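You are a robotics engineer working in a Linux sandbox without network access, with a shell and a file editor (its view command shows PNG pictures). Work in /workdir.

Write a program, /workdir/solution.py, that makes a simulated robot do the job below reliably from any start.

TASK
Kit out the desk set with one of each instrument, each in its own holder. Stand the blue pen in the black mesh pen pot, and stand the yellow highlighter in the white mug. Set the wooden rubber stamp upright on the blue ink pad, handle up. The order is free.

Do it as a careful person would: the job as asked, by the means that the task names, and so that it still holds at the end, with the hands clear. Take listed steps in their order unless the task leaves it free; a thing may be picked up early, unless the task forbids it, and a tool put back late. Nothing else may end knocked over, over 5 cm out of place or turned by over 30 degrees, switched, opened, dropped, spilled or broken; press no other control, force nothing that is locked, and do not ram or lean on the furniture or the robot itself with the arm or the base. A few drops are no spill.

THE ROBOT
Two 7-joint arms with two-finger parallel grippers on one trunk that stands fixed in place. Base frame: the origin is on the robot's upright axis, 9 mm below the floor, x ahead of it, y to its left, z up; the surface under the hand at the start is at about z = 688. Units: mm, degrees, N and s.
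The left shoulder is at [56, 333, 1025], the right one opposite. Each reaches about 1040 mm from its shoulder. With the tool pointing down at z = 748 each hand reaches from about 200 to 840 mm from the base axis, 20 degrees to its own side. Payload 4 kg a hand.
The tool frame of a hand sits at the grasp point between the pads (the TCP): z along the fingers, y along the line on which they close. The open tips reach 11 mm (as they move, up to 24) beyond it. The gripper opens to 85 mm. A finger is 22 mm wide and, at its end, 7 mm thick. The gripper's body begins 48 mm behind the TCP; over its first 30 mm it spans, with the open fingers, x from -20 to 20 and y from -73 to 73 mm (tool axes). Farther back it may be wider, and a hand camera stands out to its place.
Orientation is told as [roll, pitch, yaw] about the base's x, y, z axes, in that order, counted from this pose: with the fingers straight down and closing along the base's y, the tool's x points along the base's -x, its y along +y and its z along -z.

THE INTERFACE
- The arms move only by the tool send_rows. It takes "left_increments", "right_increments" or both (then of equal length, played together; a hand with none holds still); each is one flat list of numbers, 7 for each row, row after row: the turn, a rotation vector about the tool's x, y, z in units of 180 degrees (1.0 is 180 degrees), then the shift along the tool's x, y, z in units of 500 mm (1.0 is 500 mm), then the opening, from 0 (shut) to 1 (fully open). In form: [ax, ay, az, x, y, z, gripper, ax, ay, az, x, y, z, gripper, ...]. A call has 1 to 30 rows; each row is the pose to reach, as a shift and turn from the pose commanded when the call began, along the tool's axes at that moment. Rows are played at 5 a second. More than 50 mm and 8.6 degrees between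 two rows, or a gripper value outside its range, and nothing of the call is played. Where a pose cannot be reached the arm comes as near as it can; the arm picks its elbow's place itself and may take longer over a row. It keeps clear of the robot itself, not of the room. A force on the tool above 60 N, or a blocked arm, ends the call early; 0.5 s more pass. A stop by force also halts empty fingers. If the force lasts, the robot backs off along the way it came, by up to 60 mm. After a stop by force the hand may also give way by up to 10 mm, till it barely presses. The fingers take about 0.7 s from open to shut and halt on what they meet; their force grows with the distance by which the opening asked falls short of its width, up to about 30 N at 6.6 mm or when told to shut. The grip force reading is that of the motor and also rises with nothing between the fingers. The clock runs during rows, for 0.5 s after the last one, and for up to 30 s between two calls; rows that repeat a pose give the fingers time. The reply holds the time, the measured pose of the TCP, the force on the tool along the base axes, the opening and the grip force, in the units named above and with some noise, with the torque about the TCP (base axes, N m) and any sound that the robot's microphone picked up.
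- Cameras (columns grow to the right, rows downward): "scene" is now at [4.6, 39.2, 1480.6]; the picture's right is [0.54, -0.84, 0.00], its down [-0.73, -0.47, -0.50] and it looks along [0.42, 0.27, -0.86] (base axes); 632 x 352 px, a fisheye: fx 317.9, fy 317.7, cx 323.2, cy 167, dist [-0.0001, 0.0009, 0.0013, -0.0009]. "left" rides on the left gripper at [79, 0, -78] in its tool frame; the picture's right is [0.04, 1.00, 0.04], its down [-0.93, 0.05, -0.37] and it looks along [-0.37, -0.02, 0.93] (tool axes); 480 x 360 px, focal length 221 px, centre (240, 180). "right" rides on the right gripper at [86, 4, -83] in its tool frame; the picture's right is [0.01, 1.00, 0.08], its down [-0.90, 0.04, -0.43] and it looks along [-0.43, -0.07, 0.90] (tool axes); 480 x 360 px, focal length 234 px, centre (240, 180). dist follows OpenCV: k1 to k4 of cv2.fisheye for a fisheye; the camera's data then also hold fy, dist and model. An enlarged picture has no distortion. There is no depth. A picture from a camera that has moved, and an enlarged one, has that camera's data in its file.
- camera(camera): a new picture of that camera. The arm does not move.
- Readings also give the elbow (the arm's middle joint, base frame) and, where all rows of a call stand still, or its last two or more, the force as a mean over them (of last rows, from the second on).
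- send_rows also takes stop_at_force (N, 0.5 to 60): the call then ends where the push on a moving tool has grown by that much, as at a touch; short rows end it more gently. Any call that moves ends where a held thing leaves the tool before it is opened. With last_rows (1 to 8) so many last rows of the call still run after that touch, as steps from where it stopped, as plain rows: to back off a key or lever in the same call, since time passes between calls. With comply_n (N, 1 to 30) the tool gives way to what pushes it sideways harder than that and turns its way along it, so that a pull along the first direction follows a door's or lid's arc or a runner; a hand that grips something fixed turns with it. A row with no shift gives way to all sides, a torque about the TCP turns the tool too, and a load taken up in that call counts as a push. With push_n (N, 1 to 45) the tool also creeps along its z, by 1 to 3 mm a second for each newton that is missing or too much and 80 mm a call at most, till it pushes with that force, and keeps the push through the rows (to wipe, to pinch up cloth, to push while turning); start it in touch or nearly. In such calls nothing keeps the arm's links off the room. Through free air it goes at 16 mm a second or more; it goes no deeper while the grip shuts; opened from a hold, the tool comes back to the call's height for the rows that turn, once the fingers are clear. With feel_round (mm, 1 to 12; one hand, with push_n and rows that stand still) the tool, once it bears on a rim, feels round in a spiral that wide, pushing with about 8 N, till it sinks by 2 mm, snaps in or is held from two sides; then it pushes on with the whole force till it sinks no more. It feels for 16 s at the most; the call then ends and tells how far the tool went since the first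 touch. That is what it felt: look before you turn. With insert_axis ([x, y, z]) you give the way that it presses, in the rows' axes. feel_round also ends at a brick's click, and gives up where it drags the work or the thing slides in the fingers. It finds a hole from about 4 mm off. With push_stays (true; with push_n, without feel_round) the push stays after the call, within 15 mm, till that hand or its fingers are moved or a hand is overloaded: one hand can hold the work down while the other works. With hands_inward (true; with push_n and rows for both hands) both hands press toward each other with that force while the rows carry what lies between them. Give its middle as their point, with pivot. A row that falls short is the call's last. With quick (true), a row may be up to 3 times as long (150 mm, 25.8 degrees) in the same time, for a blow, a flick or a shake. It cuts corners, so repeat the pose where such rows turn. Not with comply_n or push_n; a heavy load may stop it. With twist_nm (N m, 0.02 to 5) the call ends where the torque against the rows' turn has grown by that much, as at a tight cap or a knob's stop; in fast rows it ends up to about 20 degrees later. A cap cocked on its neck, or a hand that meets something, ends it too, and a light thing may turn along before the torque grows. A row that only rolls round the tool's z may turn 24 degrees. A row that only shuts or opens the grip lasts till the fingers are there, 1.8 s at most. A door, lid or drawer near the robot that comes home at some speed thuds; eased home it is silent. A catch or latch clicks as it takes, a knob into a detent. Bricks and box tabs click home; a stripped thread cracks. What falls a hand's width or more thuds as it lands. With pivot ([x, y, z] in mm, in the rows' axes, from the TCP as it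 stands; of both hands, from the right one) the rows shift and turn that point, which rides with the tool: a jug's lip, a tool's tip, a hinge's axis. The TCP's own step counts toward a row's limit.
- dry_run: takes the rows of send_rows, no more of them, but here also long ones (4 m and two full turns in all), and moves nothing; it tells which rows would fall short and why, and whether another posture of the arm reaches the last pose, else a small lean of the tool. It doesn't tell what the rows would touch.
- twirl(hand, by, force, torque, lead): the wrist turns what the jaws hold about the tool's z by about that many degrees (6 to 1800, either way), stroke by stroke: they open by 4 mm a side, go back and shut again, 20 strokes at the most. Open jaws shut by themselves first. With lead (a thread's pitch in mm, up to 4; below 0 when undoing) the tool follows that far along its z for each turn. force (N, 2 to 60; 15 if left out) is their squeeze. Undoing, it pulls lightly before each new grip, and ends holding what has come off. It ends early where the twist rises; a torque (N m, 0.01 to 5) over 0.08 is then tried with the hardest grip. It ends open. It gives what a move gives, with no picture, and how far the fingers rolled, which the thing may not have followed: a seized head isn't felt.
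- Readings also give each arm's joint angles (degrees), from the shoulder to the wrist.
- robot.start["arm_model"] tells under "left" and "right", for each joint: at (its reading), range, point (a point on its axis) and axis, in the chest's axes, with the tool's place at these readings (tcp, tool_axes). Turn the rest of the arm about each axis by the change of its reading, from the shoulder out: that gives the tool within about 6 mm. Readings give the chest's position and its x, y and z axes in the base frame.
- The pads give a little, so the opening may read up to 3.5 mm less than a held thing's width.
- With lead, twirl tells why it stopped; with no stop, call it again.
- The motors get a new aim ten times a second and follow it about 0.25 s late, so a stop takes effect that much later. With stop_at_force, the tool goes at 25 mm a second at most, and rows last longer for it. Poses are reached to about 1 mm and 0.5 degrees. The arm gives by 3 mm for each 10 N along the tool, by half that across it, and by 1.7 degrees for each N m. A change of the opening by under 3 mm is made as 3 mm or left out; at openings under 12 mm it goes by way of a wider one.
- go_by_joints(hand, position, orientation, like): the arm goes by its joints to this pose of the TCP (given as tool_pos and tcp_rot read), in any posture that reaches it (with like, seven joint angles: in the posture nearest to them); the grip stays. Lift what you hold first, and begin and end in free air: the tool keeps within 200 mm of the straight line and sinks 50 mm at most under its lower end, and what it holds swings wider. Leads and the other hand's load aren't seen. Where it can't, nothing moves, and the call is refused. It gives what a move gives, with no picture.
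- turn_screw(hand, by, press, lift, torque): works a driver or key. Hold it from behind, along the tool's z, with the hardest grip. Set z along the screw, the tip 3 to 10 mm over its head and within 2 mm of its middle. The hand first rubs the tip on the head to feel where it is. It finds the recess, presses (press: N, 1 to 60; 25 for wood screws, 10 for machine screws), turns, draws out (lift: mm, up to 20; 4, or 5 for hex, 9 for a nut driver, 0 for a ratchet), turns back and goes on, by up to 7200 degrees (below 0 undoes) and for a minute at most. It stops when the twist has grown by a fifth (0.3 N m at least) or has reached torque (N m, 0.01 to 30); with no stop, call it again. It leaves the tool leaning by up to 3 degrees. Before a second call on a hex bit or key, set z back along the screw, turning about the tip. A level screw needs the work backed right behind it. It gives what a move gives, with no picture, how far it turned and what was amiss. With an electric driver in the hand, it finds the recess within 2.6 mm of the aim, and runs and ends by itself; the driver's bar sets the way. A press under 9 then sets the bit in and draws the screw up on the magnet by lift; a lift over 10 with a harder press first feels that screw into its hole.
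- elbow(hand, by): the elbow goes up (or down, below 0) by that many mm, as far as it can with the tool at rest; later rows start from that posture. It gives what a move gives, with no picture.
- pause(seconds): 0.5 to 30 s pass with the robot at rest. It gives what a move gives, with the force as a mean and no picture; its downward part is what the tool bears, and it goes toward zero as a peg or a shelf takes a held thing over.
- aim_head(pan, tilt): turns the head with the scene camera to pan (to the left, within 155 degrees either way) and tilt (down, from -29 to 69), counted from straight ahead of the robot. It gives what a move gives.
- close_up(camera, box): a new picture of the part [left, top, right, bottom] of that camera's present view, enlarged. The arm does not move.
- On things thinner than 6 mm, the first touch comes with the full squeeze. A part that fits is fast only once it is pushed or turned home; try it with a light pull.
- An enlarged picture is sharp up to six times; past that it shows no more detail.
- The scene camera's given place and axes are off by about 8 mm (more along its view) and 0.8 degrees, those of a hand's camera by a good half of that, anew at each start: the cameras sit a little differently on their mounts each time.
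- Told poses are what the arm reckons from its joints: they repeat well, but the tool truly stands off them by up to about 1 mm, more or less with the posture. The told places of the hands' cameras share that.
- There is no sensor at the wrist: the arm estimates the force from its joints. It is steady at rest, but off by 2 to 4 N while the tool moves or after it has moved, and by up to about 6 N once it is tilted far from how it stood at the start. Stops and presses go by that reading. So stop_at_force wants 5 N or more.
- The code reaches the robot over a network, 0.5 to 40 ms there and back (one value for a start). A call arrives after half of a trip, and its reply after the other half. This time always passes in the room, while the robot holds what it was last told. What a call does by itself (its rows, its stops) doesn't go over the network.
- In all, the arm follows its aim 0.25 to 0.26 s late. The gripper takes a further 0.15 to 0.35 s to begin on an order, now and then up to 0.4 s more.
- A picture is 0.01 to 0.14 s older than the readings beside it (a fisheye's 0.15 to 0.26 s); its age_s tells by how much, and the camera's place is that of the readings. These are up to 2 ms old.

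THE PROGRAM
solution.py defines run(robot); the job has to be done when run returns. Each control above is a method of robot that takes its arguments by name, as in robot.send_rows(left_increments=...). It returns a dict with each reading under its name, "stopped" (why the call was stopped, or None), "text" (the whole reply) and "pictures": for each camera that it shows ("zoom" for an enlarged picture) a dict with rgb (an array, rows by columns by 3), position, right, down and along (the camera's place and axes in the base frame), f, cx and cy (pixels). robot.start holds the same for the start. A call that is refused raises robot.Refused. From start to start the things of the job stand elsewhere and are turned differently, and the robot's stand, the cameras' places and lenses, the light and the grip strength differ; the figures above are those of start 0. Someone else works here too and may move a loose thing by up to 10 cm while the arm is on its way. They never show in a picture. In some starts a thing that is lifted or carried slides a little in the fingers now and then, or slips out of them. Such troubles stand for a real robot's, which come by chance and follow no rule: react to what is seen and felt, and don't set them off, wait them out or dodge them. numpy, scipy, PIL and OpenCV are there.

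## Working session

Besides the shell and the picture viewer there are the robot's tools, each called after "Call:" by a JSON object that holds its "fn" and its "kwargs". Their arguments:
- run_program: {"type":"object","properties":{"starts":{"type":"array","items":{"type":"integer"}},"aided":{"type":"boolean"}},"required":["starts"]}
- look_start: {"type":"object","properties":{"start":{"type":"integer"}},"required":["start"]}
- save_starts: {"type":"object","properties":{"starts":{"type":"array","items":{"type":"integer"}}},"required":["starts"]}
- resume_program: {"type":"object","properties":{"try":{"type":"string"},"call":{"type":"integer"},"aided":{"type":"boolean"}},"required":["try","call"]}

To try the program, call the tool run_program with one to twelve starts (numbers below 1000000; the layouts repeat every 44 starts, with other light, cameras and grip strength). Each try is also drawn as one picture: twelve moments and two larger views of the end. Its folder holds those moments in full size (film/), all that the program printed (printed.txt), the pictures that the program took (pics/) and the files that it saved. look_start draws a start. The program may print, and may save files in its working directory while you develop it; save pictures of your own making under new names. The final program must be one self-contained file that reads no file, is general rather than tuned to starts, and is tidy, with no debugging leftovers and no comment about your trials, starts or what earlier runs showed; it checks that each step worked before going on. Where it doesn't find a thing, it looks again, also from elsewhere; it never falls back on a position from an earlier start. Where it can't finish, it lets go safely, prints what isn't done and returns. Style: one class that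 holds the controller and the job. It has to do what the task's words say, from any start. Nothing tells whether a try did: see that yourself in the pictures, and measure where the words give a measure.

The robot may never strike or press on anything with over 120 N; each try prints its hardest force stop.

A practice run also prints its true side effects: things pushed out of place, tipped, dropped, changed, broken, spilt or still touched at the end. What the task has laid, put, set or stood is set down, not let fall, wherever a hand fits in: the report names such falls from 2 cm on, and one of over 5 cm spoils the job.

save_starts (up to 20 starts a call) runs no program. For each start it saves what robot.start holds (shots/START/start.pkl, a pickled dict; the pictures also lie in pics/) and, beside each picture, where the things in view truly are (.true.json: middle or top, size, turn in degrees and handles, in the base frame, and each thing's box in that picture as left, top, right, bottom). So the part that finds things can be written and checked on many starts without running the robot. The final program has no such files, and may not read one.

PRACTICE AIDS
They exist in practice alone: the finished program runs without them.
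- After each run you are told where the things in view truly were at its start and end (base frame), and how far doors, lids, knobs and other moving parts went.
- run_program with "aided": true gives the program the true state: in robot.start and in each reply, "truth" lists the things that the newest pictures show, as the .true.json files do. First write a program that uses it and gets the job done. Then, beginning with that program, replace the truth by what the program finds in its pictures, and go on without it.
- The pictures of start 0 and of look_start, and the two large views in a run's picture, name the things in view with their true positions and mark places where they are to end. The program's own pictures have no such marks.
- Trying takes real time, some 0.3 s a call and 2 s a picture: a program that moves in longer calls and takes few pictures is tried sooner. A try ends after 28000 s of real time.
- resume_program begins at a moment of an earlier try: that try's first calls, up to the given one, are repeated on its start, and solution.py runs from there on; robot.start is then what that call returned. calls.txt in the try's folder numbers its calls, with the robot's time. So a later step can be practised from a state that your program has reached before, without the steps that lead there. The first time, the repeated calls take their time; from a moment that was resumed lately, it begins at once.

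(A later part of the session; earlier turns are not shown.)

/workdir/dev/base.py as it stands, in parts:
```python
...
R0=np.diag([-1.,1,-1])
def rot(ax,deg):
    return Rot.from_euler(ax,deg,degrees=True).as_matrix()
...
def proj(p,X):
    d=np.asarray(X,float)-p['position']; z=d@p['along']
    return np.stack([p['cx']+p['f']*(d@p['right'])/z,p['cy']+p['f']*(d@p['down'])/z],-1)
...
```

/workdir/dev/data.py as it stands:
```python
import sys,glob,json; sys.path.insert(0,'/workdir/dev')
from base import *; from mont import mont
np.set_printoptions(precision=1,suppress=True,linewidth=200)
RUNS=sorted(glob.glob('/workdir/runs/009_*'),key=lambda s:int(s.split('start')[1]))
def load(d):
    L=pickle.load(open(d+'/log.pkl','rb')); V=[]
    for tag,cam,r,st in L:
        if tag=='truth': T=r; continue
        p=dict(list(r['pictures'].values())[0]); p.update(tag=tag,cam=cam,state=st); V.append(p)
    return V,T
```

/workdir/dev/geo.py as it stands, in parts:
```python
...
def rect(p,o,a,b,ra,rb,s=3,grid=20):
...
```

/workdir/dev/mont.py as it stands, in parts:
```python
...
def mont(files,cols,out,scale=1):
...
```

View /workdir/dev/m1.png

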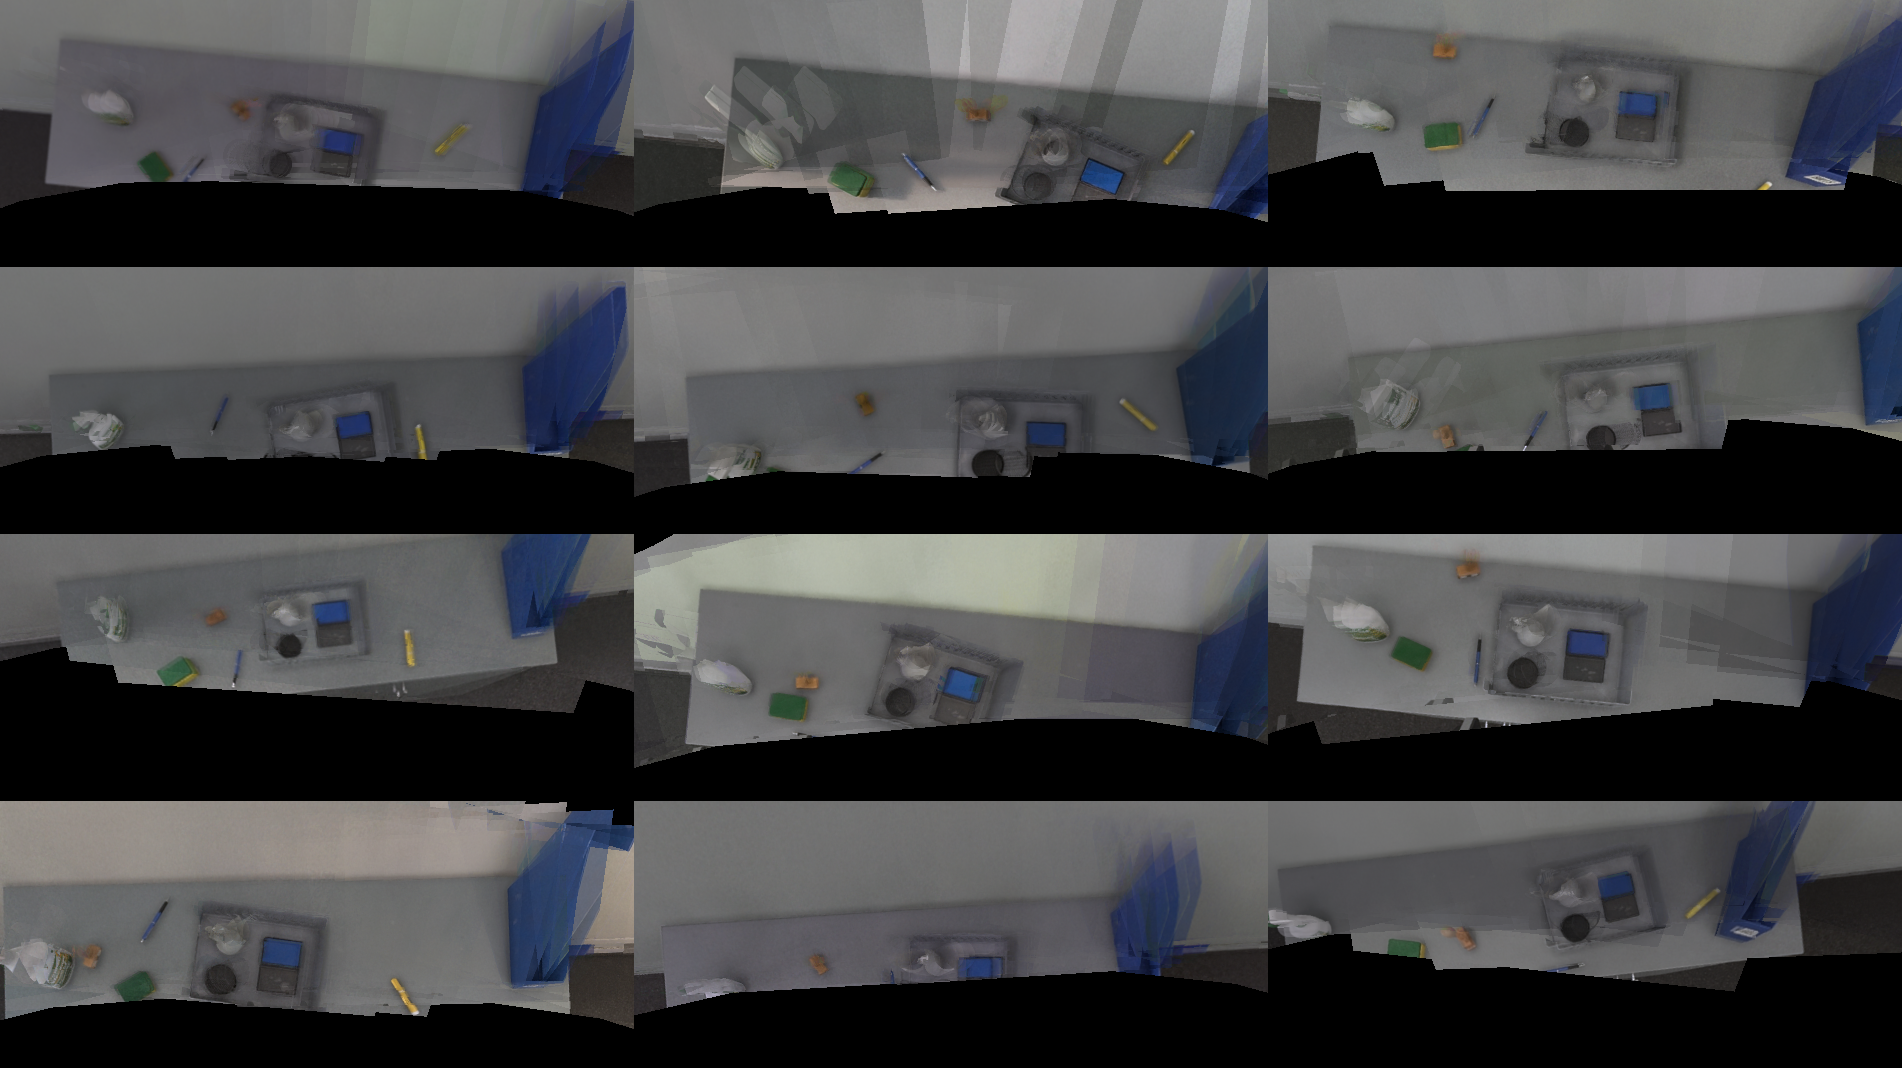

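```bash
cd /workdir; cat > dev/col.py <<'E'
from data import *
def chroma(rgb):
    im=cv2.GaussianBlur(rgb.astype(np.float32),(0,0),0.8)+5
    lg=np.log(im); a=lg[...,0]-lg[...,1]; b=lg[...,2]-lg[...,1]
    m=(np.abs(a)<.25)&(np.abs(b+.05)<.3)&(im[...,1]>45)
    return a-np.median(a[m]),b-np.median(b[m]),im.mean(2)/np.median(im.mean(2)[m]),np.median(a[m]),np.median(b[m])
if __name__=='__main__':
  S={}
  def add(V,T):
    pts={}
    def ax(t): return rot('z',t['yaw'])[:,0]
    if 'ink pad_top' in T: pts['pad']=T['ink pad_top']['top']
    for n,f in(('pen',-.2),('pen',.2),('pen',-.3),('pen',.3),('highlighter',.3),('highlighter',-.3)):
        if n in T: pts[n+str(f)]=T[n]['centre']+ax(T[n])*f*T[n]['size'][0]
    if 'rubber stamp' in T:
        t=T['rubber stamp']; pts['knob']=np.array(t['centre'])+[0,0,22]; pts['block']=np.array(t['centre'])+[0,0,-26]+ax(t)*22
    if 'sponge' in T: pts['sponge']=T['sponge']['centre'][:2]+[T['sponge']['top_z']]
    if 'magazine file' in T: pts['file']=np.array(T['magazine file']['centre'])-[0,0,100]
    for p in V:
        a,b,v,ma,mb=chroma(p['rgb']); S.setdefault('wb',[]).append((ma,mb,0))
        for n,X in pts.items():
            u=proj(p,X).round().astype(int); d=(np.array(X)-p['position'])
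            if 2<u[0]<a.shape[1]-2 and 2<u[1]<a.shape[0]-2 and (p['cam']=='scene' or d@p['down']/(d@p['along'])<.15): S.setdefault(n,[]).append((a[u[1],u[0]],b[u[1],u[0]],v[u[1],u[0]]))
  for d in RUNS:
    V,T=load(d); add([p for p in V if 'dist' not in p and p['tag']!='sceneside'],T)
  for f in glob.glob('shots/*/start.pkl'):
    s=pickle.load(open(f,'rb'))
    for c in('left','right'):
        T={t['name']+('_top' if 'top' in t else ''):t for t in json.load(open(f[:-9]+f'pics/000_{c}.true.json'))['things']}
        add([dict(s['pictures'][c],cam=c)],T)
  np.set_printoptions(precision=2)
  for n,v in S.items(): print(n.ljust(16),len(v),*[np.percentile(np.array(v)[:,k],[1,10,50,90,99]) for k in range(3)])
E
python3 dev/col.py
```

```text
wb               806 [-0.05 -0.03  0.01  0.08  0.17] [-0.25 -0.15 -0.09 -0.03  0.03] [0. 0. 0. 0. 0.]
pad              396 [-0.72 -0.56 -0.4  -0.28 -0.19] [0.38 0.46 0.55 0.64 0.7 ] [0.55 0.62 0.73 0.87 1.  ]
pen-0.2          210 [-0.33 -0.25 -0.1  -0.01  0.02] [-0.    0.02  0.27  0.46  0.52] [0.32 0.53 0.73 1.   1.4 ]
pen0.2           213 [-0.09 -0.03  0.01  0.04  0.07] [-0.05 -0.02  0.01  0.04  0.21] [0.26 0.33 0.48 0.85 1.28]
pen-0.3          214 [-0.32 -0.22 -0.1  -0.01  0.01] [-0.02  0.02  0.24  0.45  0.53] [0.4  0.54 0.74 1.01 1.34]
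pen0.3           205 [-0.03 -0.02  0.01  0.04  0.06] [-0.07 -0.04 -0.    0.02  0.04] [0.25 0.33 0.49 0.92 1.33]
block            238 [0.01 0.22 0.3  0.34 0.39] [-0.83 -0.54 -0.39 -0.21 -0.01] [0.39 0.65 0.83 1.07 1.38]
sponge           71 [-0.65 -0.61 -0.53 -0.37 -0.33] [-0.53 -0.47 -0.38 -0.25 -0.23] [0.39 0.47 0.54 0.68 0.9 ]
highlighter0.3   160 [-0.    0.04  0.13  0.2   0.26] [-1.36 -1.08 -0.73 -0.18  0.01] [0.63 0.8  1.1  1.48 1.81]
highlighter-0.3  183 [-0.26  0.01  0.11  0.19  0.22] [-1.24 -1.01 -0.66 -0.01  0.56] [0.4  0.63 1.01 1.31 1.61]
knob             214 [0.16 0.23 0.28 0.32 0.37] [-0.67 -0.52 -0.34 -0.24 -0.16] [0.54 0.77 1.05 1.26 1.35]
file             82 [-0.54 -0.41 -0.3  -0.21 -0.11] [0.36 0.44 0.56 0.71 0.77] [0.17 0.21 0.5  0.67 0.72]
```

```bash
cd /workdir; cat > dev/fing.py <<'E'
from data import *
from scipy import ndimage as ndi
def finger(p,o,R,s,gap=85.3):
    y=gap/2; tip=11
    g=np.log(cv2.GaussianBlur(p['rgb'].astype(np.float32).mean(2),(0,0),1.2)+25)
    gy,gx=np.gradient(g)
    edges=[([-11,s*y,tip-30],[-11,s*y,tip-3]),([-8,s*y,tip],[8,s*y,tip]),([10.5,s*(y+.5),tip-.7],[10.5,s*(y+6),tip-.7])]
    mid=proj(p,o+R@[0,s*(y+3),tip-18]); U=[];N=[]
    for a,b in edges:
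        u=proj(p,o+np.linspace(a,b,14)@R.T); t=u[-1]-u[0]; n=np.array([t[1],-t[0]])/np.linalg.norm(t); n*=np.sign(n@(u[7]-mid)); U.append(u); N.append(n)
    r=p['f']*0.11; sh=np.arange(-r,r,.5); S=np.stack(np.meshgrid(sh,sh),-1).astype(np.float32)
    sc=0
    for u,n in zip(U,N):
        e=(gx*n[0]+gy*n[1]).astype(np.float32); e=np.sign(e)*np.sqrt(np.abs(e))
        sc=sc+sum(cv2.remap(e,S+k.astype(np.float32),None,cv2.INTER_LINEAR) for k in u)/42
    i=np.unravel_index(sc.argmax(),sc.shape)
    return S[i],sc[i],np.concatenate(U)
if __name__=='__main__':
  out=[];A=[]
  for d in RUNS:
    V,T=load(d)
    for p in V:
        if p['tag']!='fingers': continue
        h=p['cam']; o=np.array(p['state'][h+'_tool_pos']); R=rot('xyz',p['state'][h+'_tcp_rot'])@R0; row=[]
        for s in(-1,1):
            sh,sc,U=finger(p,o,R,s); im=(255*(p['rgb'][...,::-1]/255)**.7).astype(np.uint8).copy()
            for u in U+sh: cv2.circle(im,tuple(u.round().astype(int)),0,(0,0,255))
            out.append(cv2.getRectSubPix(im,(110,110),tuple(float(x) for x in (U+sh).mean(0)))); row+=[*(sh/p['f']*((o+R@[0,0,11]-p['position'])@p['along'])),sc*10]
        A.append(row)
  A=np.array(A); print(A.mean(0),A.std(0),A.min(0),A.max(0))
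  mont(out,12,'dev/m1.png',1.4)
E
python3 dev/fing.py
```

```text
[-0.7  0.4  3.5 -0.5 -0.1  3.6] [4.  2.7 0.5 3.  3.3 0.5] [-9.5 -3.8  2.6 -6.8 -6.   2.8] [5.2 5.6 4.5 7.1 4.9 4.7]
```

View /workdir/dev/m1.png

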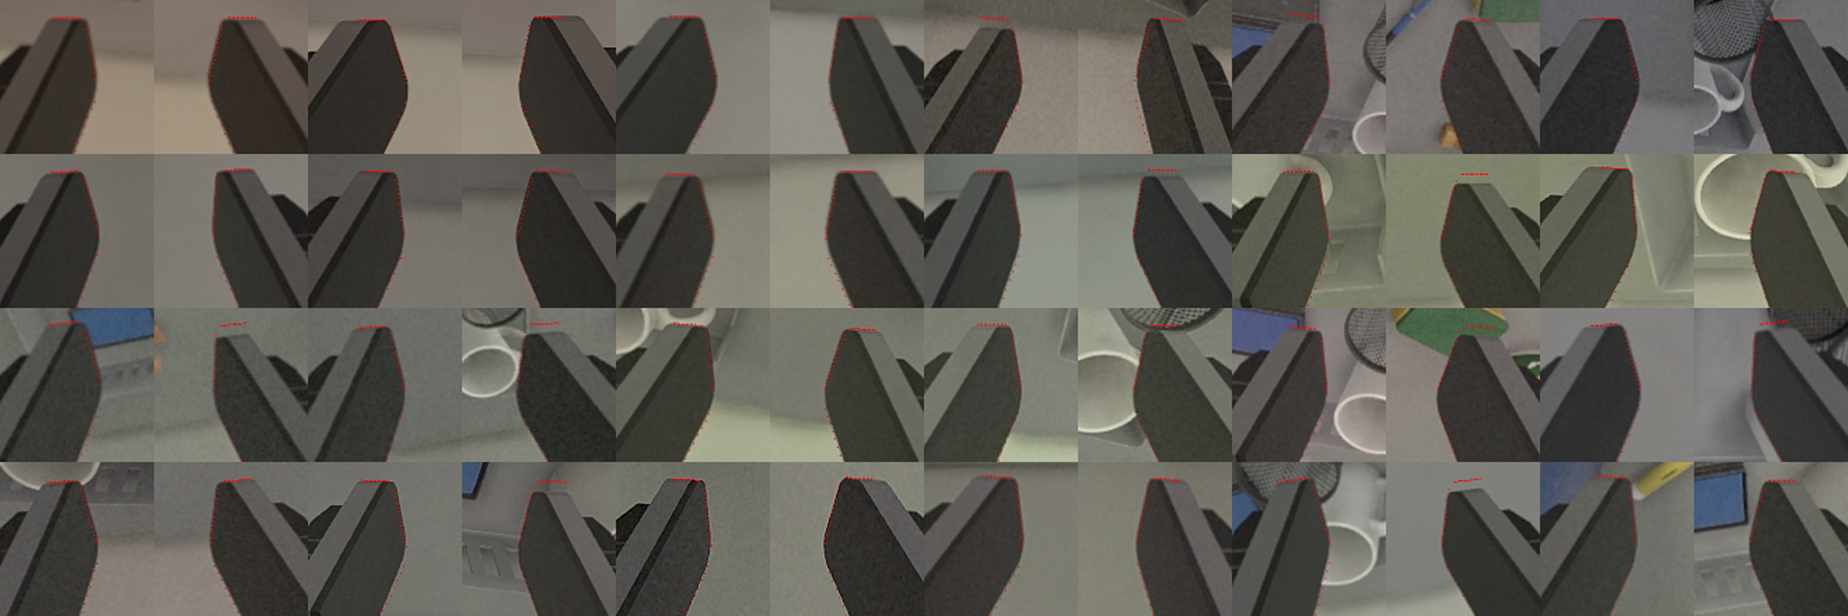

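```bash
cd /workdir; cat > dev/prof.py <<'E'
from data import *
from geo import rect
out=[]
for d in (RUNS[4],RUNS[9],RUNS[3]):
    V,T=load(d)
    for n in('pen','highlighter'):
        t=T[n]; ps=[p for p in V if p['tag'].endswith(':'+n)]; c=np.array(t['centre'])
        p=min(ps,key=lambda p:np.linalg.norm(p['position']-c+[60,0,0])); R=rot('z',t['yaw'])*t['size'][0]/100
        out.append(rect(p,c,R[:,0],R[:,1],(-60,60),(-14,14),7.5,10))
mont(out,2,'dev/m1.png')
L=pickle.load(open('runs/004_start0/log.pkl','rb')); p=[r for t,c,r,s in L if t=='stamp'][0]['pictures']['zoom']
o=[]
c=np.array([483,344,688.]); R=rot('z',90)*.73
o.append(rect(p,c,R[:,0],-R[:,2],(-60,60),(-120,20),4,10))
for d in RUNS:
    V,T=load(d); t=T['rubber stamp']; c=np.array(t['centre']); c[2]=t['foot_top_z'][0]
    if d[-2:] in('23','t9'):
        ps=[p for p in V if p['tag'].endswith('stamp')]; p=max(ps,key=lambda p:np.linalg.norm((p['position']-c)[:2]))
        v=c-p['position']; R=rot('z',np.degrees(np.arctan2(v[1],v[0]))+90)*t['size'][2]/100; print(v)
        o.append(rect(p,c,R[:,0],-R[:,2],(-60,60),(-120,20),4,10))
a=cv2.imread('dev/m1.png'); mont(o,3,'dev/m2.png'); mont([a,cv2.imread('dev/m2.png')],1,'dev/m1.png')
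E
python3 dev/prof.py
```

```text
[ 222.7  489.9 -538.7]
[ 480.1  507.4 -531.7]
```

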